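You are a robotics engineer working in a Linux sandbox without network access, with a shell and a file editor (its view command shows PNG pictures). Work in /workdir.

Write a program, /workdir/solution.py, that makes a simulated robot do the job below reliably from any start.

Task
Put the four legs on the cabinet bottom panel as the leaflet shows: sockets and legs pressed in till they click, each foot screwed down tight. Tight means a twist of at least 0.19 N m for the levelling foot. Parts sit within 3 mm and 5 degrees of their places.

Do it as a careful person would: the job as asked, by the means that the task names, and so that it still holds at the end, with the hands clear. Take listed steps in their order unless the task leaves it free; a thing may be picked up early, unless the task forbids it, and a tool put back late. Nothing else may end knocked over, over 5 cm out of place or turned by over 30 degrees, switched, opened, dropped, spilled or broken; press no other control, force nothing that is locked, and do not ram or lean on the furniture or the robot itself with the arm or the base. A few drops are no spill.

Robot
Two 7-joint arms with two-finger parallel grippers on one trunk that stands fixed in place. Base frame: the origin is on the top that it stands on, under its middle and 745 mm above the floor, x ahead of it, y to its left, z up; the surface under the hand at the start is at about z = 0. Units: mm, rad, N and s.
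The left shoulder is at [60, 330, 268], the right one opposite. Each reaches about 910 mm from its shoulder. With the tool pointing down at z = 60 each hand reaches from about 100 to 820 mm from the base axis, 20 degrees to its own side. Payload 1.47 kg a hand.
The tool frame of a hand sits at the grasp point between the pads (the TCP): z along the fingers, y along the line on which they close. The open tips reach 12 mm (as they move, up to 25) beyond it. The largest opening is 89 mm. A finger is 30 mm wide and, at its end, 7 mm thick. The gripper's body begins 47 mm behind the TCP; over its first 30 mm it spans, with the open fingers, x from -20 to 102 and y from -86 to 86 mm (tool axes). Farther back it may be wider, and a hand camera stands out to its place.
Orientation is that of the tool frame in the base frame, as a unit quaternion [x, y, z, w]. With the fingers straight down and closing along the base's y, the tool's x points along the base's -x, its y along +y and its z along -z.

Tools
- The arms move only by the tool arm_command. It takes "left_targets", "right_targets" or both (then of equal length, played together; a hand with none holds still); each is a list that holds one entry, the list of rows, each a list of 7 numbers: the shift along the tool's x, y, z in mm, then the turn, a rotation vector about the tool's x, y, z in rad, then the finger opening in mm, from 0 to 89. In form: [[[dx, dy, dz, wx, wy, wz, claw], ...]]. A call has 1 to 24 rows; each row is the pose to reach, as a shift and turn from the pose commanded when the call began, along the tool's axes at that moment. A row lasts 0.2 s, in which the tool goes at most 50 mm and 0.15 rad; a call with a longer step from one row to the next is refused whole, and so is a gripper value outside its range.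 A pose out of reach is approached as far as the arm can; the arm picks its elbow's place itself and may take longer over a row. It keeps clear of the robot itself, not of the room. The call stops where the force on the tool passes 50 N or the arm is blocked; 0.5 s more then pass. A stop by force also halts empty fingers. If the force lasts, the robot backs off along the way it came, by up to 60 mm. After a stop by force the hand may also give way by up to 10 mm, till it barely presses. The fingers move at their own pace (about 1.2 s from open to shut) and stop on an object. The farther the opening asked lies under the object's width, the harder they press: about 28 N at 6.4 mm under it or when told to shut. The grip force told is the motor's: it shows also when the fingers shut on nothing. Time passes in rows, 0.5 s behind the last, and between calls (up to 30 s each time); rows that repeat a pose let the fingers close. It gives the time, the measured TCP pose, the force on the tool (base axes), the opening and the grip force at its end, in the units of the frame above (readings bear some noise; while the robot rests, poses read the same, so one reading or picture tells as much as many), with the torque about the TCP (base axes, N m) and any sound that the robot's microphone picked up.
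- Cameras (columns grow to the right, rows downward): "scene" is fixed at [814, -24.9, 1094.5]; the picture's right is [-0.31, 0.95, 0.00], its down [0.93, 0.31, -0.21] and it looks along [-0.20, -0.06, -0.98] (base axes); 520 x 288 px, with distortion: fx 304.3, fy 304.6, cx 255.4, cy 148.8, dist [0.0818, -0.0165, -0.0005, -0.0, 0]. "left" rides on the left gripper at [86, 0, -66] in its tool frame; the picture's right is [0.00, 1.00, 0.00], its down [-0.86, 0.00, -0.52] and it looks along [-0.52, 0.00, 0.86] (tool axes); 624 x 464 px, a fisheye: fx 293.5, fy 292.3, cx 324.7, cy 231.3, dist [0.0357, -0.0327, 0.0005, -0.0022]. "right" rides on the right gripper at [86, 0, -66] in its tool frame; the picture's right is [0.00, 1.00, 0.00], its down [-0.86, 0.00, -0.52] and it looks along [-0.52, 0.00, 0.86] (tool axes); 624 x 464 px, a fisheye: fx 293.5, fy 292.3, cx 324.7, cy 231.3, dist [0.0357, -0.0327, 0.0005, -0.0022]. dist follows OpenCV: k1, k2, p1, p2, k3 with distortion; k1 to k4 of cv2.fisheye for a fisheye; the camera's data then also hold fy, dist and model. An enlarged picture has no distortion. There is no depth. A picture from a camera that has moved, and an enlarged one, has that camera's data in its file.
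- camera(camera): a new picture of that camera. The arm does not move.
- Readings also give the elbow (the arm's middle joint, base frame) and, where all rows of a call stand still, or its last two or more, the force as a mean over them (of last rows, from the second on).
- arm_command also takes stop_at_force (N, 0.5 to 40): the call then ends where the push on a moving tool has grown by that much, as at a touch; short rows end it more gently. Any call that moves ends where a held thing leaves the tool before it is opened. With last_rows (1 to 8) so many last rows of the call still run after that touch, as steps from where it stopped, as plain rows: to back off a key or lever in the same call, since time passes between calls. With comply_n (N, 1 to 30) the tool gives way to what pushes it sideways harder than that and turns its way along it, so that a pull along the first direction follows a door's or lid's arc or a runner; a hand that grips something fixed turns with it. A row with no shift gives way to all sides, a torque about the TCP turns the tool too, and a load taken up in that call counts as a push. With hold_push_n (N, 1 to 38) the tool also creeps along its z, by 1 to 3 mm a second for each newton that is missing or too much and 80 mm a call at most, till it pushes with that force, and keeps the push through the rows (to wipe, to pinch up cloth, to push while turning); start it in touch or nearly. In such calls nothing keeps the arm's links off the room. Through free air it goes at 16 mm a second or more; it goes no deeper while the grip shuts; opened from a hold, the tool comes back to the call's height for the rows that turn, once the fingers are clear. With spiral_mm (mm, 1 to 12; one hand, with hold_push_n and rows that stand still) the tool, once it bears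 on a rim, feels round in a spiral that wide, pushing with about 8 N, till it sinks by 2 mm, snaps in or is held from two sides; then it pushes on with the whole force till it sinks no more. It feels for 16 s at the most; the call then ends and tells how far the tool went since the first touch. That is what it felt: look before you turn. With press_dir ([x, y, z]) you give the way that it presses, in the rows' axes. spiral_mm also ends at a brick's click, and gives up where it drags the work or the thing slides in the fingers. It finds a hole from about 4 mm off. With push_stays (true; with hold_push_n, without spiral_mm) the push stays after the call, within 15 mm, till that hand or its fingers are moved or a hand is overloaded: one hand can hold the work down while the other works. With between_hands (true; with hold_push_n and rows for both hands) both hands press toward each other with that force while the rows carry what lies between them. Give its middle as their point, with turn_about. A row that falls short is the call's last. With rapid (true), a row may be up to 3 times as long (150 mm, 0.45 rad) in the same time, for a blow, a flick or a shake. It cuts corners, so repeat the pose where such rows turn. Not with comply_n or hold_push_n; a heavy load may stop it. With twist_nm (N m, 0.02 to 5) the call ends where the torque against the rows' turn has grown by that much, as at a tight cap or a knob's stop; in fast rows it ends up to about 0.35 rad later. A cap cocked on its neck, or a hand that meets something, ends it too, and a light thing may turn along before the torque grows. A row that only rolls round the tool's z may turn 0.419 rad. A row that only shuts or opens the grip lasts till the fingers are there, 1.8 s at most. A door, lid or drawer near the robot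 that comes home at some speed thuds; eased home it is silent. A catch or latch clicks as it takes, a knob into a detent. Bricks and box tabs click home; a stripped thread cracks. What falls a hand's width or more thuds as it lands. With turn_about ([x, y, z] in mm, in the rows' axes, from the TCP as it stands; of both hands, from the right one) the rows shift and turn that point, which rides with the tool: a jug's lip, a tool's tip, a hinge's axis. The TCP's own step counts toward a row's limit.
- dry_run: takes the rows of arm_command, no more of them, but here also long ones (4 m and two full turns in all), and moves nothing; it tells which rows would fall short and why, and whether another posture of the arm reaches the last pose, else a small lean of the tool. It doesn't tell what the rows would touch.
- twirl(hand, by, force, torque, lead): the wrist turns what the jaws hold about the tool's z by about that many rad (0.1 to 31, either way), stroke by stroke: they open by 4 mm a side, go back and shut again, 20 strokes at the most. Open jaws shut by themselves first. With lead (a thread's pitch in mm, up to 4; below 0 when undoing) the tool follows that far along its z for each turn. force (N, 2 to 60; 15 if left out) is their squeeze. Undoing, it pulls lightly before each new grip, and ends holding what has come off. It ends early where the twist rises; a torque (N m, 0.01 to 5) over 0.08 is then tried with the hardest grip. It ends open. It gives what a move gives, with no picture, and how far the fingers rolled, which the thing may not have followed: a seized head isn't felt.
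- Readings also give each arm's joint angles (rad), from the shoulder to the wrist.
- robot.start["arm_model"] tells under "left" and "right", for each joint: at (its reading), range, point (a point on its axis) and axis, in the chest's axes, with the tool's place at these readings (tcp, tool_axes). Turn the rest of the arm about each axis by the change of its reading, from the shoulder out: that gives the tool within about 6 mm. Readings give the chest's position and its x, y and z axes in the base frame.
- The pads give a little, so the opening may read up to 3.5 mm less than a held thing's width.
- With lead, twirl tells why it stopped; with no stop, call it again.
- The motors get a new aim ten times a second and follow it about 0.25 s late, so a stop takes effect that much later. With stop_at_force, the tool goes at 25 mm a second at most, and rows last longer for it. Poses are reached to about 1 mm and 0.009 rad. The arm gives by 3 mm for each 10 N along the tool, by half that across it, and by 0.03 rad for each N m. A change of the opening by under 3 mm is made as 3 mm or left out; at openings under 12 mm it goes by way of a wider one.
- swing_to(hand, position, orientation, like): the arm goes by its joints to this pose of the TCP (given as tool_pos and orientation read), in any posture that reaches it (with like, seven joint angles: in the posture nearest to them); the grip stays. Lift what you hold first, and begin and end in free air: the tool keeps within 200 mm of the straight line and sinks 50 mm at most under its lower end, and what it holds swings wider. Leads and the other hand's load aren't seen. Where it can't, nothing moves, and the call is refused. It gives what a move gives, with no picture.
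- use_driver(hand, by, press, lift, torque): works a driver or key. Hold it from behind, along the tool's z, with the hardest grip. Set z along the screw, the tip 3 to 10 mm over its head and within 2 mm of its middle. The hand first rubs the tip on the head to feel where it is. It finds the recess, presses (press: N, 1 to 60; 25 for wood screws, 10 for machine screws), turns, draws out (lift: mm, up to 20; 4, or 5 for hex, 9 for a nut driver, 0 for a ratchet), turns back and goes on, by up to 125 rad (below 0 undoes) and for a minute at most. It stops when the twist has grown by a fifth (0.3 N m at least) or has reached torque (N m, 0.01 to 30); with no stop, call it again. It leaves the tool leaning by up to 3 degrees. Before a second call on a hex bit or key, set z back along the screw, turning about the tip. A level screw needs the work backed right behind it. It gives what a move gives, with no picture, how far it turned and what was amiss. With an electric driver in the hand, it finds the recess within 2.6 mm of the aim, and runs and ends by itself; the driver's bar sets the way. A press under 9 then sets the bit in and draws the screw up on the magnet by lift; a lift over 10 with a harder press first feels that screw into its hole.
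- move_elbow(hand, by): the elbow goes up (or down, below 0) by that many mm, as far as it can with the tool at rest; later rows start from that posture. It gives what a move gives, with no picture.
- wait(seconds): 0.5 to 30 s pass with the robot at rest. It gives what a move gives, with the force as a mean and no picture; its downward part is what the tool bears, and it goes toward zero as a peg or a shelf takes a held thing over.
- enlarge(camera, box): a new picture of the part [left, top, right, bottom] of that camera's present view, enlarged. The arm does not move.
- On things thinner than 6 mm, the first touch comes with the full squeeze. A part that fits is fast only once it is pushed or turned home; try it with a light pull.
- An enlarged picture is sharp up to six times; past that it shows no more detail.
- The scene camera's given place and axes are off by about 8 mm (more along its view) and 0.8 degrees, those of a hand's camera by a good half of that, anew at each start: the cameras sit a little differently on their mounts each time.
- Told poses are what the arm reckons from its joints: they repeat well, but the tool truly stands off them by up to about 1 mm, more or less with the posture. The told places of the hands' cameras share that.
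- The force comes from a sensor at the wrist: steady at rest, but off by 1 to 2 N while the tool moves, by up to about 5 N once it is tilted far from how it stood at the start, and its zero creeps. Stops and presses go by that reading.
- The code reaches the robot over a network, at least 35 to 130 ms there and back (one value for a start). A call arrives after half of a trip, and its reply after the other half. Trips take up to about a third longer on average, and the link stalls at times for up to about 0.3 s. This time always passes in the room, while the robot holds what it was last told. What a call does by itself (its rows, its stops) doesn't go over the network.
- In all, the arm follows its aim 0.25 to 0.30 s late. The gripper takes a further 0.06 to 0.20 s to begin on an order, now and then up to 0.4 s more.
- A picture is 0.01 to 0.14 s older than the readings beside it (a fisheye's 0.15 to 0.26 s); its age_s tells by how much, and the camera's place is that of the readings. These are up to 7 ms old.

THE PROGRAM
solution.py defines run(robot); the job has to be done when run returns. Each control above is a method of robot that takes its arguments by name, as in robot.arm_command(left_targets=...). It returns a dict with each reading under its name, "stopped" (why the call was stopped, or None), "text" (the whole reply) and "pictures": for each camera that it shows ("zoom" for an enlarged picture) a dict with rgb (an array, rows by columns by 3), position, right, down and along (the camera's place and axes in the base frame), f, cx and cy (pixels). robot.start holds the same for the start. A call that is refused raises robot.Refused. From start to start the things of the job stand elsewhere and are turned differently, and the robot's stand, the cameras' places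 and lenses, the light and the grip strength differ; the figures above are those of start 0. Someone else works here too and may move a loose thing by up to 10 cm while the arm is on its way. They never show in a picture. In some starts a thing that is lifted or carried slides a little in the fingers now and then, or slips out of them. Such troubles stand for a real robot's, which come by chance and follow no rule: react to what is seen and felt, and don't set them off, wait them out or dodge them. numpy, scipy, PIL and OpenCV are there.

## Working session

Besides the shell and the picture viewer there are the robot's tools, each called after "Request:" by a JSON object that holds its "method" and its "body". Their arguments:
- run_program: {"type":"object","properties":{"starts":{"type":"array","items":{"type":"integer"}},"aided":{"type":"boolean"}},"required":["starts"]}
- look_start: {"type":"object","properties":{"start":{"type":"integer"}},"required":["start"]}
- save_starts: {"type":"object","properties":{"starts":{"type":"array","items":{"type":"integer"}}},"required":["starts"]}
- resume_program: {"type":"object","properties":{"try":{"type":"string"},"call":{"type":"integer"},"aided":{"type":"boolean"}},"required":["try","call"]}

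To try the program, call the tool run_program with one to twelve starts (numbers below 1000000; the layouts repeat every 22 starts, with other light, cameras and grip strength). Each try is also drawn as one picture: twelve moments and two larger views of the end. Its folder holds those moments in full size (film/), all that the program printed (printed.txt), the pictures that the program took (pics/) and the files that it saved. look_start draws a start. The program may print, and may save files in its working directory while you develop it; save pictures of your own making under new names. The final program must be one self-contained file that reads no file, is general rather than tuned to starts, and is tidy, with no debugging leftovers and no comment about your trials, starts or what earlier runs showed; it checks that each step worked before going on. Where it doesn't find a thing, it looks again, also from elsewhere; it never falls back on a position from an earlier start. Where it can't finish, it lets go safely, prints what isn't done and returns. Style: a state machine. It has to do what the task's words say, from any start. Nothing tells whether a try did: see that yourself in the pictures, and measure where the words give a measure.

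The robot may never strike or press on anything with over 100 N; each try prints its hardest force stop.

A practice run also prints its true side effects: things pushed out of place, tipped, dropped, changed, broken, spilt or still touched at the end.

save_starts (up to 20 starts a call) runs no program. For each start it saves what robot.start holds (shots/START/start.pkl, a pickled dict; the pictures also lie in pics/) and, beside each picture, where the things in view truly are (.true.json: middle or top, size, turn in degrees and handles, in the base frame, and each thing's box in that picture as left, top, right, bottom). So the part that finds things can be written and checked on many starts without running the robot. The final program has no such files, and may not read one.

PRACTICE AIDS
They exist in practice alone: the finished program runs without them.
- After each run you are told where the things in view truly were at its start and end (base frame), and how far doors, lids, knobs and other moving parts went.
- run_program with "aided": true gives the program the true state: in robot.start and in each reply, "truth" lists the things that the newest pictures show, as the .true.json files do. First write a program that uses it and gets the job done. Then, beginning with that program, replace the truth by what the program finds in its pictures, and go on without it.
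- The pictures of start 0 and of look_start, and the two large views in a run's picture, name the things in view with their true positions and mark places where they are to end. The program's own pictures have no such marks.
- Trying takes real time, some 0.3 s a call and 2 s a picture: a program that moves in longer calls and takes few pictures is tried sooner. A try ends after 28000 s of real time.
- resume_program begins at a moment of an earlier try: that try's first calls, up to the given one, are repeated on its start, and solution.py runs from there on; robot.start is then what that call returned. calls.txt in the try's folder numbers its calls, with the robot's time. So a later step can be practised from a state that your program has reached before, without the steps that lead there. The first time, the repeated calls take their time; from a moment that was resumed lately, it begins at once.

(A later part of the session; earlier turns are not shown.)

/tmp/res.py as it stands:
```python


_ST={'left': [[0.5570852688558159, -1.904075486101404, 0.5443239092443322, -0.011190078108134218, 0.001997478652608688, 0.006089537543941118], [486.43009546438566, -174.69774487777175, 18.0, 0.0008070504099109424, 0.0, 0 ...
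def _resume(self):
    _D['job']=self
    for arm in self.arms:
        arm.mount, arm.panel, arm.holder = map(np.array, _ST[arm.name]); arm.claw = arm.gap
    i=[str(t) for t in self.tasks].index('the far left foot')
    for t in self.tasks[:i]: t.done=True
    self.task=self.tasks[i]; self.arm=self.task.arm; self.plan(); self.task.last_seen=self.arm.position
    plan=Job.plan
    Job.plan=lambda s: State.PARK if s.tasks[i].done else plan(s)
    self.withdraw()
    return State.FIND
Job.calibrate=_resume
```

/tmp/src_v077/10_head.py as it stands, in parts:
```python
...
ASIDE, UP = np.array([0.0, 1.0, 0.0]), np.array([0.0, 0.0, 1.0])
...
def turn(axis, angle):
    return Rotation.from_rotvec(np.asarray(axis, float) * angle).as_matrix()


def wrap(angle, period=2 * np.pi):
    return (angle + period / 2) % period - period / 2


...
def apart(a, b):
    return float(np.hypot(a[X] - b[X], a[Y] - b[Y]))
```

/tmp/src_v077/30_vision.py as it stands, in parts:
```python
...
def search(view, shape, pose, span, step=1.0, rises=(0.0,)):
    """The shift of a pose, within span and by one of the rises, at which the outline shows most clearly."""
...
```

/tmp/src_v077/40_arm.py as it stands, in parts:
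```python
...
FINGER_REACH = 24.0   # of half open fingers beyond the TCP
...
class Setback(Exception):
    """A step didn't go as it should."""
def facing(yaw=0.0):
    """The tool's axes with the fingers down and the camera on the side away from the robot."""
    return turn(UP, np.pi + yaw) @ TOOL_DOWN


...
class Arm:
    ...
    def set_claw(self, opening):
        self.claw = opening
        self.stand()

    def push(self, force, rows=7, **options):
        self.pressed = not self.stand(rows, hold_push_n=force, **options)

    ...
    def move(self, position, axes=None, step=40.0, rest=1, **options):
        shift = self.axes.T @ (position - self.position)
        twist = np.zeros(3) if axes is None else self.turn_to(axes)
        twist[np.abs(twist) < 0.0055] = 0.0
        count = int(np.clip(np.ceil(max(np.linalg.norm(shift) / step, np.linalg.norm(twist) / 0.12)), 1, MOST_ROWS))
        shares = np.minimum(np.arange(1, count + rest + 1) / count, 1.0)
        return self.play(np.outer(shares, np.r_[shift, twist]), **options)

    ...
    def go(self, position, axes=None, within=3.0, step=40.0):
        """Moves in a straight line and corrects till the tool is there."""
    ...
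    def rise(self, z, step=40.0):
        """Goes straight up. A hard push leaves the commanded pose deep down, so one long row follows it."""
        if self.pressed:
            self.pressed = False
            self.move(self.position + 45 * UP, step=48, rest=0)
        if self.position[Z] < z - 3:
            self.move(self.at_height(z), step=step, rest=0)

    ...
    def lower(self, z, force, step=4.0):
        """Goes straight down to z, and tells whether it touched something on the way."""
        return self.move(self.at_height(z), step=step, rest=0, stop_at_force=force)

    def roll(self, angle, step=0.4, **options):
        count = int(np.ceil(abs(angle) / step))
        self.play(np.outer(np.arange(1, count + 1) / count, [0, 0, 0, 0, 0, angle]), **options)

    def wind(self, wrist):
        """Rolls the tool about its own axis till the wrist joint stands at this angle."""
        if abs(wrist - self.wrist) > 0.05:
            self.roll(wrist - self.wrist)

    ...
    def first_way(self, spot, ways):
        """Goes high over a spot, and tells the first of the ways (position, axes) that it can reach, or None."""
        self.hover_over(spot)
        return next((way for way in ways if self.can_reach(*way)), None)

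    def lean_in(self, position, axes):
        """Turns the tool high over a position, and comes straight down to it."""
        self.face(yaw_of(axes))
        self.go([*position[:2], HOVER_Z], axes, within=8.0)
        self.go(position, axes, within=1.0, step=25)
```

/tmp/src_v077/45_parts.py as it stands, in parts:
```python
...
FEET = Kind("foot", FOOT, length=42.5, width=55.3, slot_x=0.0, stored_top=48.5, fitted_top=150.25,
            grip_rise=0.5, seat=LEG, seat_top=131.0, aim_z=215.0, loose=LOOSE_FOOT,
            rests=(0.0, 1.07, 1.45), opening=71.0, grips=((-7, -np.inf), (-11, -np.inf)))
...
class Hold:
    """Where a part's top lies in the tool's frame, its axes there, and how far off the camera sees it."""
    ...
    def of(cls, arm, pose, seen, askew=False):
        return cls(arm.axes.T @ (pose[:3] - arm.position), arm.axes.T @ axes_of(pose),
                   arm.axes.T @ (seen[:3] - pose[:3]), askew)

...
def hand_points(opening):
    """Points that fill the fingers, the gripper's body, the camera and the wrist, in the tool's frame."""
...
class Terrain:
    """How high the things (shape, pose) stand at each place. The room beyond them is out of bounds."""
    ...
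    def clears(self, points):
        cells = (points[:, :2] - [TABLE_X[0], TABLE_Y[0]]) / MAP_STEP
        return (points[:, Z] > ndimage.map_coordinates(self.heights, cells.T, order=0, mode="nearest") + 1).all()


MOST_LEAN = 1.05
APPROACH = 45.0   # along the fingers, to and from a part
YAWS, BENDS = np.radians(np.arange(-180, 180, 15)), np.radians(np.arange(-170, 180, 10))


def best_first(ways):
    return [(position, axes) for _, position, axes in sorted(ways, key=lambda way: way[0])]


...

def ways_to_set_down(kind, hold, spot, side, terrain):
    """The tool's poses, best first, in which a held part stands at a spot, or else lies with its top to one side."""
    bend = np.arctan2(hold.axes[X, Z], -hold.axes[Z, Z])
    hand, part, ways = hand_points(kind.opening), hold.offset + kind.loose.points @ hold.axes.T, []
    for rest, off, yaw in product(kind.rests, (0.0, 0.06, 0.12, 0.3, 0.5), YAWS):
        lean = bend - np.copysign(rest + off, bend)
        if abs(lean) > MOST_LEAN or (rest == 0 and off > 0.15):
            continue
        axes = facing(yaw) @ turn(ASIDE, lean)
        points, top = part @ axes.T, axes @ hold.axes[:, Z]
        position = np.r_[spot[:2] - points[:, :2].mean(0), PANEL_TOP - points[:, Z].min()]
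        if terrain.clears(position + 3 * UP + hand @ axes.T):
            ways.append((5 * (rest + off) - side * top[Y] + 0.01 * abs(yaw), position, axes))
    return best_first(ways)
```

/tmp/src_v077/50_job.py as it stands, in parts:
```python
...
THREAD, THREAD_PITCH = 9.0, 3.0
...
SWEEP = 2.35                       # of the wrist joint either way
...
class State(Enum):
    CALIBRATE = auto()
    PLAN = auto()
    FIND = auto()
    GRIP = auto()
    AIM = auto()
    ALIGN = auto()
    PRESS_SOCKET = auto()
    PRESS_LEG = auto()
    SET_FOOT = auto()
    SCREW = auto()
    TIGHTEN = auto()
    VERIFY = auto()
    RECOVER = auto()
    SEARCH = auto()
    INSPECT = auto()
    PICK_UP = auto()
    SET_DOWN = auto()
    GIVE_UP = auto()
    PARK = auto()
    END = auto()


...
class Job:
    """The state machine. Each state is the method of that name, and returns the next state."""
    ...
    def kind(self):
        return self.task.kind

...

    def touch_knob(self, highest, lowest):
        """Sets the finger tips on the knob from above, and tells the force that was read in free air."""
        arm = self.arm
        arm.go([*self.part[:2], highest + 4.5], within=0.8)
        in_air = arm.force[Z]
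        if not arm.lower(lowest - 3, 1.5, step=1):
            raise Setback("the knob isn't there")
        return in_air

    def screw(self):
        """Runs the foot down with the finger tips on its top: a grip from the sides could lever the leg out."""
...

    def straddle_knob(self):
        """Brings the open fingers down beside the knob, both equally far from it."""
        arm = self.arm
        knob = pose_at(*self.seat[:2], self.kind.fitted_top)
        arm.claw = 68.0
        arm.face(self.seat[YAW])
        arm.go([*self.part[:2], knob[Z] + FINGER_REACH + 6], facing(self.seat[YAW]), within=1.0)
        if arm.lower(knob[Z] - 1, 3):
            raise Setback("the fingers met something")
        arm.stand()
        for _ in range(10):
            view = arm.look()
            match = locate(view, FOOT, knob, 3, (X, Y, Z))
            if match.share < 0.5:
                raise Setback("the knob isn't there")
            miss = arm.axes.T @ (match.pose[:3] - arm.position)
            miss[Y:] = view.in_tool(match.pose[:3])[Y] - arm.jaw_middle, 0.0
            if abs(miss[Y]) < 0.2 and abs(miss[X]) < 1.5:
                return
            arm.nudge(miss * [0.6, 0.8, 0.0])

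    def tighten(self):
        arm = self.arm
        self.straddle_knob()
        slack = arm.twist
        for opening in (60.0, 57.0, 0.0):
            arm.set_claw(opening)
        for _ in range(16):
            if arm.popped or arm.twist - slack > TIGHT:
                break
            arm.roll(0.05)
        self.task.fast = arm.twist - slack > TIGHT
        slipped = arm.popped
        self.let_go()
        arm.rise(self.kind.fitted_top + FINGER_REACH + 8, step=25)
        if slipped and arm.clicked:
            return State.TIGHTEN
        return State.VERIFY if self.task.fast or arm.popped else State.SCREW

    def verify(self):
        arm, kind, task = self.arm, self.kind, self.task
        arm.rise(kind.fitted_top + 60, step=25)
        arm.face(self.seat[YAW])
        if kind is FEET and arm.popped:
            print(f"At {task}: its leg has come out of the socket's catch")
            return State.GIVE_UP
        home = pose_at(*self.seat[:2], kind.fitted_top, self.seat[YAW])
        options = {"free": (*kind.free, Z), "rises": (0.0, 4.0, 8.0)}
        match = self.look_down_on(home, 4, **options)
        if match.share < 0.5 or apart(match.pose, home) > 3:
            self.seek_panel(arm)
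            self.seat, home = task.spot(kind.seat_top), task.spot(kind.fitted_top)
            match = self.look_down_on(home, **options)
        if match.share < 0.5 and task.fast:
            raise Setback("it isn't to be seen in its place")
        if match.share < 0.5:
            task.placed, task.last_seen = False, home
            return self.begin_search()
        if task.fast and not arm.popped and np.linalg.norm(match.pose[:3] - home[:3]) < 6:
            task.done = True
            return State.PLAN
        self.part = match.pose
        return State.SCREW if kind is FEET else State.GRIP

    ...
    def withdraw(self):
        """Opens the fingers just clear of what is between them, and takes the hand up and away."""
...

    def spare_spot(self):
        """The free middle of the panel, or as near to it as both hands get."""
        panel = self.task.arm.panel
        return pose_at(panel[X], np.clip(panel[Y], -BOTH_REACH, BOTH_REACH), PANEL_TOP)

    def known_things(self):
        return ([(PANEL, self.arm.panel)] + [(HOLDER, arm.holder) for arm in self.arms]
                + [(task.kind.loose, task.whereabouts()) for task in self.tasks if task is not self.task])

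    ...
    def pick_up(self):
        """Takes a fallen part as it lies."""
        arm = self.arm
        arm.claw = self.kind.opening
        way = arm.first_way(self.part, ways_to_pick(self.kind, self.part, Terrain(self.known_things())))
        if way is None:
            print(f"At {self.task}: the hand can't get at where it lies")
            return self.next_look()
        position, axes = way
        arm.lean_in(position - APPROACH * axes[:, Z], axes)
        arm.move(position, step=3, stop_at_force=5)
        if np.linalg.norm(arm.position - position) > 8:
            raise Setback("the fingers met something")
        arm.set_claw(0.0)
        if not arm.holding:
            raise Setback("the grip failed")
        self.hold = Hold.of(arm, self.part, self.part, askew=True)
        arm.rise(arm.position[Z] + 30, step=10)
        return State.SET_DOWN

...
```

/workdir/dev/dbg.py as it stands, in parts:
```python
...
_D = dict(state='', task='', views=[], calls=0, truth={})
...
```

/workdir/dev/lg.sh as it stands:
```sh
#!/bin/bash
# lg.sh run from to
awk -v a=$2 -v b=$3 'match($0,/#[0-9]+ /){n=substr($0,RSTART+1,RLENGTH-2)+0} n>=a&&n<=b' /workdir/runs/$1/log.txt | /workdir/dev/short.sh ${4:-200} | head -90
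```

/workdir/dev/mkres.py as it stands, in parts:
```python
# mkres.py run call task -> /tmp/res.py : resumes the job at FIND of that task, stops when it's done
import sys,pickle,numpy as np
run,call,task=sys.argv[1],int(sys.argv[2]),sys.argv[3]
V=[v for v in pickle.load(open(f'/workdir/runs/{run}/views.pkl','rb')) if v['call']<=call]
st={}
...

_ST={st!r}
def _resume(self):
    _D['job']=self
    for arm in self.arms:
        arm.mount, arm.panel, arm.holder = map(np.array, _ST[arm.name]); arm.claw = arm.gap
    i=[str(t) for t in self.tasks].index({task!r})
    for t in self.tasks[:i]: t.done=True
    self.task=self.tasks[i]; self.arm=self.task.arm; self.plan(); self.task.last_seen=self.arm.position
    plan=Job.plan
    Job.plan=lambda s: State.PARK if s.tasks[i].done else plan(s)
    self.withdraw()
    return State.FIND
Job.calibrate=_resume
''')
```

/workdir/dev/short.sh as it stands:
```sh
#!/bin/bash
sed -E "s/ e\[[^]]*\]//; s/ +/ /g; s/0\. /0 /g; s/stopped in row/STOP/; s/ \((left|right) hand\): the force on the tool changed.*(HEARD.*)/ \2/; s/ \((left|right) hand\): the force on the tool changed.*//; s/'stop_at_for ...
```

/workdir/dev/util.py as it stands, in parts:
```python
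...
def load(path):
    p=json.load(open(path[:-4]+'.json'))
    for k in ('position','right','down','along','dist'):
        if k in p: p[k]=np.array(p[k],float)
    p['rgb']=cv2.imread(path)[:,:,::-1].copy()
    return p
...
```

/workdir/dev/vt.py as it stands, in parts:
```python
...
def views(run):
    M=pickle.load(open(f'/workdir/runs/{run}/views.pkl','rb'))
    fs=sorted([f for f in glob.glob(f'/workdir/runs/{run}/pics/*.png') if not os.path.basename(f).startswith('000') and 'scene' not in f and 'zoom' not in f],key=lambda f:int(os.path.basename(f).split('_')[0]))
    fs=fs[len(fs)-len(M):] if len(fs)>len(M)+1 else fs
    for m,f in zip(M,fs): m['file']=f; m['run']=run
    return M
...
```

Request:
{"method": "resume_program", "body": {"try": "080_start313", "call": 568, "aided": true}}

```text
start 313: the program ran to its end; ended at 822 s after 27 calls; force stops 0; side effects: none; picture: runs/081_start313/film.png
truly, at the start (base frame, mm): leg socket middle [580.0, -471.0, 31.0], turned 90.0 degrees; cabinet leg middle [390.0, -471.0, 59.0], turned 90.0 degrees; levelling foot middle [485.0, -471.0, 27.0], turned 90.0 degrees; leg socket middle [580.0, -379.0, 31.0], turned 90.0 degrees; cabinet leg middle [390.0, -379.0, 59.0], turned 90.0 degrees; levelling foot middle [485.0, -379.0, 27.0], turned 90.0 degrees; leg socket middle [556.0, 238.0, 31.0], turned 87.0 degrees; cabinet leg middle [366.0, 248.0, 59.0], turned 87.0 degrees; levelling foot middle [461.0, 243.0, 27.0], turned 87.0 degrees; leg socket middle [560.0, 330.0, 31.0], turned 87.0 degrees; cabinet leg middle [371.0, 340.0, 59.0], turned 87.0 degrees; levelling foot middle [465.0, 335.0, 27.0], turned 87.0 degrees; leg holder middle [463.0, 289.0, 11.0], turned 87.0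 degrees; cabinet bottom panel middle [485.0, -75.0, 9.0], turned 90.0 degrees; leg holder middle [485.0, -425.0, 11.0], turned 90.0 degrees; cabinet base leaflet middle [189.0, -37.0, 133.0], turned 91.0 degrees
truly, at the end (base frame, mm): leg socket middle [404.0, -245.0, 27.0], turned 90.0 degrees; cabinet leg middle [405.0, -245.0, 79.0], turned 11.0 degrees; levelling foot middle [405.0, -245.0, 129.0], turned 100.0 degrees; leg socket middle [564.0, -245.0, 27.0], turned 90.0 degrees; cabinet leg middle [564.0, -245.0, 79.0], turned 90.0 degrees; levelling foot middle [564.0, -245.0, 129.0], turned 101.0 degrees; leg socket middle [565.0, 94.0, 27.0], turned 90.0 degrees; cabinet leg middle [565.0, 95.0, 79.0], turned 90.0 degrees; levelling foot middle [565.0, 95.0, 129.0], turned 98.0 degrees; leg socket middle [405.0, 94.0, 27.0], turned 90.0 degrees; cabinet leg middle [405.0, 95.0, 79.0], turned 90.0 degrees; levelling foot middle [405.0, 95.0, 129.0], turned 101.0 degrees; cabinet bottom panel middle [484.0, -75.0, 9.0], turned 90.0 degrees; leg holder middle [485.0, -425.0, 11.0], turned 90.0 degrees; leg holder middle [463.0, 289.0, 11.0], turned 87.0 degrees; cabinet base leaflet middle [189.0, -37.0, 133.0], turned 91.0 degrees
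[{'name': 'leg socket', 'centre': [404.0, -245.0, 27.0], 'size': [58.0, 52.0, 39.0], 'yaw': 90.0, 'tilt': 0, 'foot_top_z': [7.0, 46.0]}, {'name': 'cabinet leg', 'centre': [404.0, -245.0, 79.0], 'size': [41.0, 41.0, 105.0], 'yaw': 19.0, 'tilt': 0, 'foot_top_z': [26.0, 131.0]}, {'name': 'levelling foot', 'centre': [404.0, -245.0, 129.0], 'size': [56.0, 56.0, 42.0], 'yaw': 109.0, 'tilt': 0, 'foot_top_z': [108.0, 150.0]}]
```

```bash
cd /workdir; cat runs/081_start313/log.txt | dev/short.sh 170
```

```text
 #1 800.5 r n10 [ 0 0 0 0 0 0 38.] -> [405.9, -244.1, 182.2] tilt[-8 0] F[0.6, 0.6, -0.4] T[-0.12, 0.1, -0.02] g38.0 j7 0.78 
 TRUE [('leg', [404.0, -245.0, 79.0], 19.0, 0), ('foot', [404.0, -245.0, 129.0], 109.0, 0)]
 #3 803.0 r n13 [ 0.09 -0.05 12.2 0 0 0 38. ] {saf: 1.5} -> [406.7, -244.3, 176.5] tilt[-6 0] F[0.5, 0.8, 0.0] T[-0.12, 0.09, -0.01] g38.0 j7 0.77 STOP 9
 TRUE [('leg', [405.0, -245.0, 79.0], 19.0, 0), ('foot', [405.0, -245.0, 129.0], 109.0, 0)]
 #5 805.2 r n7 [ 0 0 0 0 0 0 38.] {push: 3} -> [407.0, -244.7, 176.3] tilt[-4 1] F[0.2, 1.1, 3.0] T[-0.1, 0.05, -0.01] g38.0 j7 0.77 
 TRUE [('leg', [405.0, -245.0, 79.0], 19.0, 0), ('foot', [405.0, -245.0, 129.0], 109.0, 0)]
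 #7 807.3 r n7 [ 0 0 0 0 0 0 38.] {push: 6} -> [407.0, -244.3, 176.2] tilt[-2 -1] F[-0.4, 0.0, 6.7] T[-0.15, 0.09, -0.02] g38.0 j7 0.78 
 TRUE [('leg', [405.0, -245.0, 79.0], 19.0, 0), ('foot', [405.0, -245.0, 129.0], 109.0, 0)]
 #9 808.6 r n3 [-0.01 0.02 -8. 0 0 0 38. ] -> [406.0, -244.6, 180.3] tilt[-8 0] F[0.3, 0.5, -0.5] T[-0.1, 0.06, -0.01] g38.0 j7 0.77 
 TRUE [('leg', [405.0, -245.0, 79.0], 19.0, 0), ('foot', [405.0, -245.0, 129.0], 109.0, 0)]
 #11 809.7 r n2 [-0.33 0.08 -2.7 0 0 0 68. ] -> [405.7, -244.7, 183.6] tilt[-6 0] F[0.5, 0.4, -0.4] T[-0.09, 0.09, -0.02] g68.0 j7 0.77 
 #12 812.1 r n9 [ 0.18 -0.12 34.1 0 0 0 68. ] {saf: 3} -> [405.5, -244.5, 149.6] tilt[-9 -2] F[0.4, 0.4, -0.4] T[-0.07, 0.07, -0.01] g68.0 j7 0.78 
 TRUE [('leg', [405.0, -245.0, 79.0], 19.0, 0), ('foot', [405.0, -245.0, 129.0], 109.0, 0)]
 #14 813.5 r n2 [ 0 0 0 0 0 0 60.] -> [405.5, -244.4, 149.5] tilt[-8 0] F[0.5, 0.3, -0.5] T[-0.07, 0.09, -0.01] g59.9 j7 0.78 
 #15 814.5 r n2 [ 0 0 0 0 0 0 57.] -> [405.5, -244.4, 149.5] tilt[-8 0] F[0.6, 0.3, -0.5] T[-0.06, 0.11, 0.0] g56.9 j7 0.78 
 #16 815.9 r n2 [0 0 0 0 0 0 0.] -> [405.5, -244.5, 149.8] tilt[-8 0] F[0.4, 0.3, -0.3] T[-0.08, 0.09, -0.01] g55.6 j7 0.78 
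 TRUE [('leg', [405.0, -245.0, 79.0], 19.0, 0), ('foot', [405.0, -245.0, 129.0], 109.0, 0)]
 #18 816.8 r n1 [0 0 0 0 0 0.05 0 ] -> [405.5, -244.4, 149.8] tilt[-8 0] F[0.3, 0.6, -0.2] T[-0.06, 0.08, 0.0] g55.6 j7 0.82 
 #19 817.6 r n1 [0 0 0 0 0 0.05 0 ] -> [405.2, -244.2, 149.8] tilt[-3 -1] F[0.2, 1.0, 0.1] T[-0.04, 0.13, 0.0] g55.6 j7 0.88 
 #20 818.4 r n1 [0 0 0 0 0 0.05 0 ] -> [405.4, -244.3, 149.8] tilt[-4 1] F[0.1, 0.6, 0.0] T[-0.04, 0.07, -0.01] g55.6 j7 0.92 
 TRUE [('leg', [405.0, -245.0, 79.0], 11.0, 0), ('foot', [405.0, -245.0, 129.0], 100.0, 0)]
 #22 820.2 r n2 [ 0 0 0 0 0 0 75.] -> [405.4, -244.4, 149.7] tilt[-4 1] F[0.1, 0.3, -0.2] T[-0.06, 0.02, -0.01] g74.9 j7 0.92 
 TRUE [('leg', [405.0, -245.0, 79.0], 11.0, 0), ('foot', [405.0, -245.0, 129.0], 100.0, 0)]
 #24 821.1 r n1 [ -0.17 0.06 -45. 0 0 0 75. ] -> [406.1, -244.4, 194.1] tilt[-2 1] F[0.7, 0.3, -0.5] T[-0.06, 0.11, -0.02] g74.9 j7 0.92 
 #25 821.9 r n1 [-0.01 0 -5.9 0 0 0 75. ] -> [405.0, -244.7, 200.1] tilt[-4 1] F[0.3, 0.6, -0.5] T[-0.11, 0.06, -0.01] g74.9 j7 0.92 
 TRUE [('leg', [405.0, -245.0, 79.0], 11.0, 0), ('foot', [405.0, -245.0, 129.0], 100.0, 0)]
```

```bash
cd /workdir; cat > /tmp/pops.py <<'EOF'
import re,glob,sys
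import numpy as np
for f in sorted(glob.glob('runs/0*/log.txt')):
    if int(f[5:8])<40 or 66<=int(f[5:8])<=72: continue
    L=open(f).read().split('\n'); state=''
    for i,l in enumerate(L):
        if re.match('[A-Z_]+ the',l): state=l.split()[0]
        if 'HEARD pop' in l:
            nxt=[k for k in range(i+1,min(i+14,len(L))) if 'HEARD' in L[k]]
            ok=nxt and 'snap' in L[nxt[0]]
            d=nxt[0]-i if ok else -1
            rel=re.search(r"n(\d+) \[([^]]*)\]",L[nxt[0]])[2].split()[-1] if ok and ' n' in L[nxt[0]] else ''
            if not ok or d!=1: print(f[5:-8],state,l.split()[0],d,rel)
            else: print('.',end='')
EOF
python /tmp/pops.py; dev/lg.sh 065_start41 836 862 190
```

```text
..041_start38 SET_FOOT #250 2 75.3
.041_start39 SET_FOOT #282 2 75.3
041_start39 SET_FOOT #346 2 75.3
041_start39 SET_FOOT #417 -1 
041_start40 SET_FOOT #254 2 75.3
041_start40 SET_FOOT #323 2 75.3
.041_start40 SET_FOOT #396 2 75.3
041_start41 SET_FOOT #256 2 75.3
041_start41 SET_FOOT #396 2 75.3
..041_start41 SCREW #453 -1 
041_start42 SET_FOOT #257 2 75.3
041_start42 SET_FOOT #328 2 75.3
.041_start43 SET_FOOT #267 2 75.3
041_start43 SET_FOOT #414 2 75.3
041_start43 SET_FOOT #493 2 75.3
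.041_start44 SET_FOOT #258 2 75.3
041_start44 SET_FOOT #407 2 75.3
..041_start44 SET_FOOT #496 2 75.3
041_start45 RECOVER #225 -1 
041_start45 SET_FOOT #278 2 75.3
041_start45 SET_FOOT #361 2 75.3
041_start45 SET_FOOT #438 2 75.3
041_start45 TIGHTEN #476 2 75.3
041_start45 SET_FOOT #520 -1 
......................063_start102 SET_FOOT #374 -1 
063_start202 SET_FOOT #271 -1 
063_start206 SET_FOOT #277 -1 
063_start210 SET_FOOT #267 3 75.3
063_start210 SET_FOOT #345 3 75.3
063_start210 SET_FOOT #426 3 75.3
063_start210 SET_FOOT #503 3 75.3
064_start102 ALIGN #271 2 75.3
...064_start202 ALIGN #448 2 75.3
064_start206 ALIGN #266 2 75.3
064_start206 ALIGN #421 2 75.3
064_start50 ALIGN #277 2 75.3
064_start50 ALIGN #449 2 75.3
..065_start41 RESEAT_LEG #762 -1 
065_start41 RESEAT_LEG #857 -1 
080_start313 TIGHTEN #566 -1 
.. #836 look 153 right [('leg', [566.0, -296.0, 79.0], 28.0, 0), ('foot', [566.0, -296.0, 129.0], 66.0, 0)]
 off centre 0.92
 locate ['FOOT'] [ 565.98 -295.95 149.72] [0 0 0.] moved [ 0.53 -0.4 -0.53] share 0.87
 #837 1285.0 r n4 [ 0.71 0.74 0 0 0 0 68. ] -> [565.4, -295.5, 149.1] tilt[ 0 -6] F[-0.1, 0.1, -0.7] T[-0.03, -0.01, 0.01] g68.4 j7 0.07 
 #838 look 154 right [('leg', [566.0, -296.0, 79.0], 28.0, 0), ('foot', [566.0, -296.0, 129.0], 66.0, 0)]
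 off centre 0.18
 locate ['FOOT'] [ 565.83 -295.58 149.67] [0 0 0.] moved [ 0.38 -0.03 -0.58] share 0.86
 #839 1286.4 r n2 [ 0 0 0 0 0 0 60.] -> [565.4, -295.5, 149.1] tilt[ 0 -6] F[0.0, 0.0, -0.6] T[-0.01, 0.01, 0.01] g60.4 j7 0.07 
 #840 1287.4 r n2 [ 0 0 0 0 0 0 57.] -> [565.4, -295.5, 149.1] tilt[ 0 -6] F[0.0, 0.1, -0.7] T[-0.02, 0.01, 0.01] g57.2 j7 0.07 
 #841 1288.8 r n2 [0 0 0 0 0 0 0.] -> [565.4, -295.7, 149.4] tilt[ 0 -6] F[0.0, -0.1, -0.6] T[-0.02, 0.02, 0.01] g55.6 j7 0.07 
 #842 1289.6 r n1 [0 0 0 0 0 0.05 0 ] -> [565.4, -295.7, 149.4] tilt[ 0 -6] F[0.2, -0.2, -0.8] T[-0.04, 0.03, 0.05] g55.6 j7 0.12 
 #843 1290.4 r n1 [0 0 0 0 0 0.05 0 ] -> [565.4, -295.7, 149.3] tilt[ 0 -6] F[0.1, 0.0, -0.6] T[-0.05, 0.02, 0.04] g55.6 j7 0.17 
 #844 1291.2 r n1 [0 0 0 0 0 0.05 0 ] -> [565.4, -295.7, 149.3] tilt[ 0 -6] F[0.0, 0.0, -0.8] T[-0.03, 0.01, 0.05] g55.6 j7 0.21 
 #845 1292.1 r n1 [0 0 0 0 0 0.05 0 ] -> [565.4, -295.7, 149.3] tilt[-1 -6] F[-0.1, 0.2, -0.8] T[-0.02, 0.0, 0.07] g55.6 j7 0.26 
 #846 1292.9 r n1 [0 0 0 0 0 0.05 0 ] -> [565.5, -295.7, 149.3] tilt[-1 -6] F[0.0, 0.3, -0.8] T[-0.03, 0.0, 0.1] g55.6 j7 0.31 
 #847 1293.7 r n1 [0 0 0 0 0 0.05 0 ] -> [565.5, -295.6, 149.2] tilt[-1 -4] F[0.2, 0.1, -0.7] T[-0.04, 0.03, 0.13] g55.6 j7 0.36 
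 #848 1294.5 r n1 [0 0 0 0 0 0.05 0 ] -> [565.5, -295.6, 149.2] tilt[-3 -4] F[0.0, -0.2, -0.7] T[-0.03, -0.01, 0.16] g55.6 j7 0.41 
 #849 1295.3 r n1 [0 0 0 0 0 0.05 0 ] -> [565.5, -295.6, 149.2] tilt[-3 -5] F[0.0, -0.4, -0.7] T[-0.01, 0.0, 0.21] g55.6 j7 0.45 
 #850 1296.2 r n1 [0 0 0 0 0 0.05 0 ] -> [565.5, -295.6, 149.2] tilt[-3 -3] F[0.0, -0.3, -0.9] T[-0.04, 0.0, 0.24] g55.6 j7 0.50 
 #851 1297.0 r n1 [0 0 0 0 0 0.05 0 ] -> [565.5, -295.6, 149.1] tilt[-3 -3] F[0.1, -0.4, -0.7] T[0.0, 0.01, 0.29] g55.6 j7 0.55 
 #852 1298.4 r n2 [ 0 0 0 0 0 0 75.3] -> [565.5, -295.6, 149.1] tilt[-3 -5] F[0.1, 0.1, -0.9] T[-0.03, 0.02, 0.01] g75.2 j7 0.56 
 #853 1299.4 r n2 [ -0.01 0.21 -33.15 0 0 0 75.3 ] -> [565.0, -295.5, 182.3] tilt[-3 -5] F[-0.1, 0.2, -0.7] T[-0.04, -0.01, 0.01] g75.2 j7 0.56 
FORCED RESEAT
RESEAT_LEG the far right foot
 #854 1300.2 r n1 [-0 0.05 -8.3 0 0 0 75.3 ] -> [565.4, -295.8, 190.5] tilt[-3 -5] F[0.1, 0.0, -1.0] T[0.0, 0.03, 0.01] g75.2 j7 0.56 
 #855 1301.2 r n2 [ 0 0 0 0 0 -0.5 38. ] -> [565.1, -295.3, 190.3] tilt[ 0 -6] F[0.2, 0.2, -0.9] T[-0.04, 0.03, 0.01] g38.0 j7 0.07 
 #856 1305.6 r n19 [-0 -0.11 18.7 0 0 0 38. ] {saf: 1.5} -> [566.1, -295.6, 174.4] tilt[ 0 -6] F[0.0, 0.1, -0.1] T[-0.03, 0.02, 0.01] g38.4 j7 0.07 STOP 19
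 #857 1308.2 r n10 [ 0 0 0 0 0 0 38.] {push: 23} -> [567.8, -295.3, 174.1] tilt[-2 0] F[-5.7, 0.6, 21.4] T[-0.04, 0.48, -0.01] g35.6 j7 0.06 HEARD pop
 #858 1310.3 r n7 [ 0 0 0 0 0 0 38.] {push: 32, 'comply_n': 1.5} -> [567.4, -294.8, 174.0] tilt[-6 -2] F[-1.2, -0.5, 31.3] T[-0.05, 0.04, 0.01] g35.6 j7 0.07 
SCREW the far right foot
 #859 1311.6 r n1 [ -0.27 0.09 -45. 0 0 0 38. ] -> [560.8, -295.7, 196.5] tilt[-36 -6] F[0.2, 0.0, -0.9] T[-0.02, 0.03, 0.01] g38.0 j7 0.07 
RESEAT_LEG the far right foot
 #860 1312.7 r n2 [ 4.91 -0.57 7.22 0 0 0 38. ] -> [565.2, -295.1, 188.4] tilt[-36 -6] F[0.0, 0.0, -0.9] T[-0.02, 0.01, 0.01] g38.0 j7 0.07 
 #861 1316.3 r n17 [ 0.6 -0.1 16.79 0 0 0 38. ] {saf: 1.5} -> [565.8, -295.0, 176.3] tilt[-34 -4] F[0.0, 0.1, 0.3] T[0.0, 0.0, 0.01] g38.0 j7 0.07 STOP 16
 #862 1319.2 r n10 [ 0 0 0 0 0 0 38.] {push: 23} -> [568.6, -295.0, 174.3] tilt[-22 -2] F[-4.6, -0.2, 24.0] T[-0.11, 0.09, 0.0] g36.4 j7 0.07 
```

```bash
cd /workdir; cp /tmp/final_v077.py solution.py; cat > /tmp/sk.py <<'EOF'
import re,glob,sys
import numpy as np
pat=sys.argv[1]
for f in sorted(glob.glob(f'runs/{pat}*/log.txt')):
    L=open(f).read().split('\n'); state=''; cur=None; out=[]
    for l in L:
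        if re.match('[A-Z_]+ the',l):
            state=l.split()[0]
            if state=='SCREW': cur=dict(t=[],e=[],a=[],tw=[],pop='',name=''.join(w[0] for w in l.split()[2:4])); out.append(cur)
            if state=='TIGHTEN' and cur: cur['tw'].append('|')
        m=re.search(r"n(\d+) \[([^]]*)\].*-> \[([^]]*)\].*F\[([^]]*)\] T\[([^]]*)\]",l)
        if not m or cur is None: continue
        r=np.array(m[2].split(),float); z=float(m[3].split(',')[2]); T=float(m[5].split(',')[2])
        if state=='SCREW':
            if 'stop_at' in l: cur['t'].append(z)
            if 'hold_push' in l: cur['e'].append(z); cur['a'].append(r[5])
        if state=='TIGHTEN' and r[6]==0 and r[5]>0: cur['tw'].append('%d'%round(T*100))
        if state in('SCREW','TIGHTEN') and 'pop' in l: cur['tw'].append('POP' if state=='TIGHTEN' else 'POPSCREW')
    for c in out:
        if c['e']: print(f[14:-8],c['name'],c['t'][0],' '.join('%.1f'%d for d in -np.diff([c['t'][0]]+c['e'])),'(%.1f)'%c['a'][-1],'end',c['e'][-1],' '.join(c['tw']))
EOF
python /tmp/sk.py 080
```

```text
311 fl 183.2 1.3 1.6 1.7 1.4 1.0 1.8 0.1 (1.1) end 174.3 | 3 3 3 7 9 13 17 20 21 24 32
311 nl 183.3 1.7 1.8 1.4 1.4 1.6 1.2 (2.8) end 174.2 | 9 14 17 20 24 25 32
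311 fr 182.9 1.6 1.0 1.5 1.7 1.3 1.7 0.2 (1.1) end 173.9 | 16 18 21 26
311 nr 183.1 1.1 1.6 1.4 1.4 1.0 2.0 0.1 (2.8) end 174.5 | 16 21 24 28
312 fl 183.4 0.9 1.6 1.4 1.5 1.3 1.4 0.4 (2.8) end 174.9 | 16 17 22 26
312 nl 183.6 1.3 1.6 1.6 1.5 1.2 1.6 0.1 (0.9) end 174.7 | 16 20 23 27
312 fr 183.4 1.7 1.6 1.4 1.6 1.7 0.9 (2.5) end 174.5 | 16 19 22 25 29
312 nr 183.6 1.9 1.6 1.3 1.7 1.5 1.0 (3.1) end 174.6 | 12 16 18 24 27
313 fl 183.9 1.7 1.5 1.8 1.2 1.5 1.5 (3.4) end 174.7 | 3 3 3 5 8 11 15 18 22 25 29
313 nl 183.4 1.6 1.6 1.8 1.5 1.4 0.8 (3.1) end 174.7 | 16 18 24 27
313 fr 185.5 1.8 1.5 1.5 1.5 1.1 1.4 (4.1) end 176.7 | 18 22 26
313 nr 184.9 1.4 1.6 2.1 1.1 1.3 1.1 (4.2) end 176.3 | 2 3 2 2 2 2 2 2 3 3 0 POP
314 fl 184.2 1.9 1.2 1.4 1.5 1.2 1.2 0.7 (2.2) end 175.1 | 5 4 5 6 9 11 17 17 21 28
314 nl 183.9 1.0 1.4 1.5 1.3 1.7 1.6 0.5 (1.4) end 174.9 | 4 5 4 2 POP | 3 POP | 4 4 4 5 5 4 4 4 4 4 3 6 9 12 16 18
314 nl 174.5 0.1 (0.8) end 174.4 | 23 26
314 fr 183.7 1.7 1.5 1.5 1.8 1.2 1.3 (4.2) end 174.7 | 19 22 26 29
314 nr 183.7 1.6 1.6 1.5 1.6 1.3 1.6 (4.2) end 174.5 | 6 5 6 6 5 5 6 6 5 4 4 4 5 7 13 14
314 nr 174.4 -0.0 (0.8) end 174.4 | 19 23 24 30
315 fl 183.4 1.2 1.5 1.5 1.2 1.6 1.6 0.4 (0.8) end 174.4 | 17 19 24 26 29
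315 nl 183.6 1.3 1.6 1.2 1.5 1.5 1.3 0.5 (2.5) end 174.7 | 12 16 19 22 27
315 fr 184.7 1.8 1.1 1.6 1.3 1.5 1.3 0.4 (1.4) end 175.7 | 4 6 10 12 17 21 25 26 32
315 nr 183.4 0.6 1.3 1.7 1.6 1.8 1.1 -0.1 (2.5) end 175.4 | 22 27 30
316 fl 183.7 2.2 1.3 1.5 1.2 1.6 1.3 (4.5) end 174.6 | 4 4 3 4 4 8 11 15 16 22 24 29
316 nl 183.6 1.2 1.5 1.3 1.6 1.5 1.8 0.2 (0.9) end 174.5 | 7 11 16 19 23 27
316 fr 184.1 1.9 1.4 1.7 1.5 1.6 0.8 (2.8) end 175.2 | 3 3 2 3 3 3 3 3 4 8 11 14 20 20 26
316 nr 184.1 1.7 1.2 1.3 1.4 1.5 1.5 0.5 (1.4) end 175.0 | 4 5 9 13 15 21 22 29
317 fl 183.5 1.5 1.1 1.5 1.2 1.5 2.1 -0.1 (2.0) end 174.7 | 16 21 23 27
317 nl 183.7 1.4 1.2 2.1 0.8 1.4 1.8 0.2 (2.0) end 174.8 | 18 19 23 24 31
317 fr 183.5 1.7 1.3 1.4 1.6 1.7 1.3 -0.0 (0.9) end 174.5 | 15 18 22 24 30
317 nr 183.5 1.7 1.6 1.0 1.6 1.4 1.7 0.1 (0.8) end 174.4 | 14 17 21 22 29
318 fl 183.9 1.3 1.4 1.6 1.4 1.2 1.5 0.3 (2.2) end 175.2 | 9 15 17 22 25
318 nl 183.7 1.3 1.8 1.6 1.2 1.8 1.0 (3.6) end 175.0 | 10 15 19 22 26
318 fr 183.9 1.8 1.5 1.7 1.5 1.4 1.0 (3.6) end 175.0 | 11 17 18 23 26 31
318 nr 183.7 1.2 1.4 1.6 1.5 1.8 1.4 -0.0 (0.9) end 174.8 | 16 19 22 25 29
319 fl 183.5 1.5 1.4 1.8 1.3 1.6 1.2 -0.0 (0.8) end 174.7 | 19 23 27
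319 nl 183.4 1.9 1.1 1.4 1.3 1.8 1.4 -0.0 (0.9) end 174.5 | 22 25 28
319 fr 183.6 1.1 1.4 1.5 1.8 1.6 1.2 0.3 (0.9) end 174.7 | 21 23 27
319 nr 183.3 1.2 1.3 1.4 1.0 1.8 1.5 0.3 (2.5) end 174.8 | 20 23 26
320 fl 183.0 1.9 1.3 1.4 1.4 2.0 1.0 (4.2) end 174.0 | 18 20 23 26 30
320 nl 182.9 1.5 1.7 1.6 1.7 1.6 0.6 (3.4) end 174.2 | 18 21 26 29
320 fr 183.5 1.5 1.7 1.3 1.6 1.8 1.0 (3.1) end 174.6 | 12 16 17 23 27
320 nr 183.6 1.5 1.6 1.9 1.4 1.1 1.3 0.2 (0.8) end 174.6 | 15 19 20 26
321 fl 183.1 1.2 1.5 1.6 0.8 1.5 1.5 0.6 (2.5) end 174.4 | 11 15 19 21 26
321 nl 183.2 1.4 1.4 1.4 1.5 1.2 1.3 0.3 (2.8) end 174.7 | 14 20 23 27
321 fr 183.4 1.7 1.3 1.9 1.4 1.7 1.1 (3.1) end 174.3 | 14 17 21 26
321 nr 183.4 1.6 1.9 1.2 1.8 1.5 0.8 (2.5) end 174.6 | 17 19 25
322 fl 182.1 1.2 1.2 1.3 1.4 1.4 1.3 0.7 (3.1) end 173.6 | 15 19 20 26
322 nl 182.8 2.1 1.7 1.6 1.4 1.5 0.9 (2.2) end 173.6 | 12 18 19 24 27
322 fr 183.8 1.9 1.5 1.2 1.3 1.5 1.4 0.3 (0.8) end 174.7 | 9 11 15 19 23 27
322 nr 183.7 1.3 1.5 1.2 1.5 1.7 1.2 0.7 (2.2) end 174.6 | 16 19 24
```

```bash
cd /workdir; cat >> /tmp/sk.py <<'EOF'
    for c in out:
        if len(c['e'])==len(c['t'])>5:
            A=globals().setdefault('A',[]); B=globals().setdefault('B',[]); C=globals().setdefault('C',[])
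            A+= list((np.array(c['t'])-c['e'])[1:5]); B+=list(-np.diff(c['e'])[:4]); C+=list(np.array(c['t'][1:])-c['e'][:-1])
for n,v in (('touch-end',A),('end-end',B),('touch-prev end',C)): print(n,len(v),np.mean(v).round(2),np.std(v).round(2),np.percentile(v,[0,2,10,90,100]).round(2))
EOF
python /tmp/sk.py 080 | tail -3;  python /tmp/sk.py '0[56]' | tail -3; grep -n "def screw" -B3 -A75 src/50_job.py | sed -n 1,5p; grep -n "knob_down\|THREAD" src/*.py
```

```text
touch-end 192 1.54 0.24 [0.8  1.   1.2  1.89 2.  ]
end-end 192 1.47 0.22 [0.8  1.   1.2  1.79 2.1 ]
touch-prev end 269 0.06 0.2 [-0.6 -0.4 -0.2  0.3  0.6]
touch-end 768 1.27 0.64 [-0.5 -0.2  0.1  1.8  2.4]
end-end 768 1.2 0.62 [-0.6 -0.3 -0.   1.7  2.1]
touch-prev end 1329 0.05 0.23 [-1.6 -0.4 -0.2  0.3  1. ]
295-            raise Setback("the knob isn't there")
296-        return in_air
297-
298:    def screw(self):
299-        """Runs the foot down with the finger tips on its top: a grip from the sides could lever the leg out."""
src/50_job.py:7:THREAD, THREAD_PITCH = 9.0, 3.0
src/50_job.py:22:    knob_down: float = None   # the height of the TCP with the finger tips on a foot that is screwed home
src/50_job.py:273:            arm.lower(arm.position[Z] - self.over_home() + THREAD + 4, 2.5, step=1.5)
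src/50_job.py:274:            if self.over_home() < THREAD + 10:
src/50_job.py:302:        lowest = task.knob_down or self.kind.fitted_top + THREAD + FINGER_REACH
src/50_job.py:309:            task.knob_down = task.knob_down or min(arm.position[Z], lowest + 2) - THREAD
src/50_job.py:310:            needed = (arm.position[Z] - task.knob_down) / THREAD_PITCH * 2 * np.pi / 0.75 + 0.3
```

```bash
cd /workdir; python - <<'EOF'
import re
p='src/50_job.py'; s=open(p).read()
s=s.replace("THREAD, THREAD_PITCH = 9.0, 3.0\n","THREAD = 9.0                       # that a foot runs down\n")
s=s.replace("    knob_down: float = None   # the height of the TCP with the finger tips on a foot that is screwed home\n","")
s=s.replace("    TIGHTEN = auto()\n","    TIGHTEN = auto()\n    RESEAT_LEG = auto()\n")
a=s.index("    def touch_knob("); b=s.index("    def straddle_knob(")
s=s[:a]+'''    def screw(self):
        """Runs the foot down with the finger tips on its top: a grip from the sides could lever the leg out."""
        arm = self.arm
        self.task.placed = True
        home = self.kind.fitted_top + FINGER_REACH
        level = home + THREAD + 10
        arm.rise(level + 6)
        arm.claw = 38.0
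        for _ in range(12):
            arm.wind(-SWEEP)
            arm.go([*self.part[:2], level + 4.5], within=0.8)
            in_air = arm.force[Z]
            if not arm.lower(home - 3, 1.5, step=1):
                raise Setback("the knob isn't there")
            arm.roll(2 * SWEEP, hold_push_n=max(2.6 + in_air, 1.0))
            sunk, level = level - arm.position[Z], arm.position[Z]
            arm.rise(level + 7, step=4)
            if arm.popped:
                return State.VERIFY
            if sunk < 0.6 and level < home + 4:
                return State.TIGHTEN
        raise Setback("it doesn't go down")

'''+s[b:]
s=s.replace("        for _ in range(16):\n            if arm.popped or","        for _ in range(10):\n            if arm.popped or")
s=s.replace('''        if kind is FEET and arm.popped:
            print(f"At {task}: its leg has come out of the socket's catch")
            return State.GIVE_UP
''','''        if kind is FEET and arm.popped:
            print(f"At {task}: its leg has come out of the socket's catch")
            return State.RESEAT_LEG
''')
s=s.replace('''    def spare_spot(self):''','''    def grip_leaning(self, position, axes):
        arm = self.arm
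        arm.lean_in(position - APPROACH * axes[:, Z], axes)
        arm.move(position, step=3, stop_at_force=5)
        if np.linalg.norm(arm.position - position) > 8:
            raise Setback("the fingers met something")
        arm.set_claw(0.0)
        if not arm.holding:
            raise Setback("the grip failed")

    def reseat_leg(self):
        """Presses a leg back into its catch. A push on its foot doesn't do that, so the hand leans in below it."""
        arm = self.arm
        self.task.fast, arm.claw = False, FEET.opening
        others = [(shape, pose) for shape, pose in self.known_things() if apart(pose, self.seat) > 30]
        way = arm.first_way(self.seat, ways_to_shaft(self.seat, arm.side, Terrain(others)))
        if way is None:
            return State.GIVE_UP
        self.grip_leaning(*way)
        for force in (23, 32):
            if not arm.clicked:
                arm.push(force, rows=10, comply_n=1.5, press_dir=(-UP @ arm.axes).tolist())
        arm.set_claw(FEET.opening)
        self.withdraw()
        return State.VERIFY

    def spare_spot(self):''')
s=s.replace('''        position, axes = way
        arm.lean_in(position - APPROACH * axes[:, Z], axes)
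        arm.move(position, step=3, stop_at_force=5)
        if np.linalg.norm(arm.position - position) > 8:
            raise Setback("the fingers met something")
        arm.set_claw(0.0)
        if not arm.holding:
            raise Setback("the grip failed")
        self.hold = Hold.of(arm, self.part''','''        self.grip_leaning(*way)
        self.hold = Hold.of(arm, self.part''')
open(p,'w').write(s)
p='src/45_parts.py'; s=open(p).read()
s=s.replace('''def ways_to_set_down(''','''def ways_to_shaft(seat, side, terrain):
    """The tool's poses, best first, in which the fingers close on a standing leg below its foot."""
    hand, ways = hand_points(FEET.opening), []
    for yaw in YAWS:
        axes = facing(yaw) @ turn(ASIDE, MOST_LEAN)
        position = np.r_[seat[:2], SHAFT_Z] - 8 * axes[:, Z]
        if all(terrain.clears(position + (hand - back * UP) @ axes.T) for back in (0, APPROACH)):
            ways.append((abs(wrap(yaw + side * 1.3)), position, axes))
    return best_first(ways)


def ways_to_set_down(''')
s=s.replace("APPROACH = 45.0   # along the fingers, to and from a part\n","APPROACH = 45.0   # along the fingers, to and from a part\nSHAFT_Z = 96.0    # at which leaning fingers pass under a fitted foot\n")
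open(p,'w').write(s)
EOF
cat > dev/mkres2.py <<'EOF'
# mkres2.py run call task state -> /tmp/res.py : resumes the job at that state of a foot's task
import sys,pickle,numpy as np
run,call,task,state=sys.argv[1],int(sys.argv[2]),sys.argv[3],sys.argv[4]
V=[v for v in pickle.load(open(f'/workdir/runs/{run}/views.pkl','rb')) if v['call']<=call]
st={}
for a in ('left','right'):
    v=[x for x in V if x['arm']==a and x['holder'] is not None][-1]
    st[a]=[v['mount'].tolist(),v['panel'].tolist(),v['holder'].tolist()]
open('/tmp/res.py','w').write(f'''

_ST={st!r}
def _resume(self):
    _D['job']=self
    for arm in self.arms:
        arm.mount, arm.panel, arm.holder = map(np.array, _ST[arm.name]); arm.claw = arm.gap
    i=[str(t) for t in self.tasks].index({task!r})
    for t in self.tasks[:i]: t.done=True
    self.task=self.tasks[i]; self.arm=self.task.arm; self.plan(); self.task.placed=True
    self.seat=np.array({V[-1]['seat'].tolist()}); self.part=np.array({V[-1]['part'].tolist()}); self.arm.last_sound='pop'
    plan=Job.plan
    Job.plan=lambda s: State.PARK if s.tasks[i].done else plan(s)
    return State.{state}
Job.calibrate=_resume
''')
EOF
python dev/mkres2.py 080_start313 568 "the near right foot" VERIFY; dev/build.sh /tmp/res.py
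```

```text
(no output)
```

Request:
{"method": "resume_program", "body": {"try": "080_start313", "call": 568, "aided": true}}

```text
start 313: the program ran to its end; ended at 1114 s after 181 calls; force stops 0; side effects: none; picture: runs/082_start313/film.png
truly, at the start (base frame, mm): leg socket middle [580.0, -471.0, 31.0], turned 90.0 degrees; cabinet leg middle [390.0, -471.0, 59.0], turned 90.0 degrees; levelling foot middle [485.0, -471.0, 27.0], turned 90.0 degrees; leg socket middle [580.0, -379.0, 31.0], turned 90.0 degrees; cabinet leg middle [390.0, -379.0, 59.0], turned 90.0 degrees; levelling foot middle [485.0, -379.0, 27.0], turned 90.0 degrees; leg socket middle [556.0, 238.0, 31.0], turned 87.0 degrees; cabinet leg middle [366.0, 248.0, 59.0], turned 87.0 degrees; levelling foot middle [461.0, 243.0, 27.0], turned 87.0 degrees; leg socket middle [560.0, 330.0, 31.0], turned 87.0 degrees; cabinet leg middle [371.0, 340.0, 59.0], turned 87.0 degrees; levelling foot middle [465.0, 335.0, 27.0], turned 87.0 degrees; leg holder middle [463.0, 289.0, 11.0], turned 87.0 degrees; cabinet bottom panel middle [485.0, -75.0, 9.0], turned 90.0 degrees; leg holder middle [485.0, -425.0, 11.0], turned 90.0 degrees; cabinet base leaflet middle [189.0, -37.0, 133.0], turned 91.0 degrees
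truly, at the end (base frame, mm): leg socket middle [404.0, -245.0, 27.0], turned 90.0 degrees; cabinet leg middle [404.0, -244.0, 79.0], turned 3.0 degrees; levelling foot middle [404.0, -244.0, 129.0], turned 11.0 degrees; leg socket middle [564.0, -245.0, 27.0], turned 90.0 degrees; cabinet leg middle [564.0, -245.0, 79.0], turned 90.0 degrees; levelling foot middle [564.0, -245.0, 129.0], turned 101.0 degrees; leg socket middle [565.0, 94.0, 27.0], turned 90.0 degrees; cabinet leg middle [565.0, 95.0, 79.0], turned 90.0 degrees; levelling foot middle [565.0, 95.0, 129.0], turned 98.0 degrees; leg socket middle [405.0, 95.0, 27.0], turned 90.0 degrees; cabinet leg middle [405.0, 95.0, 79.0], turned 90.0 degrees; levelling foot middle [405.0, 95.0, 129.0], turned 101.0 degrees; leg holder middle [485.0, -425.0, 11.0], turned 90.0 degrees; leg holder middle [463.0, 289.0, 11.0], turned 87.0 degrees
At the near right foot: its leg has come out of the socket's catch
heard pop tighten the near right foot # 40
At the near right foot: its leg has come out of the socket's catch
heard pop screw the near right foot # 68
At the near right foot: its leg has come out of the socket's catch
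heard pop screw the near right foot # 93
At the near right foot: its leg has come out of the socket's catch
heard pop screw the near right foot # 119
At the near right foot: its leg has come out of the socket's catch
heard pop screw the near right foot # 148
At the near right foot: its leg has come out of the socket's catch
heard pop screw the near right foot # 173
Not done: the near right foot
calls 181 looks 7
```

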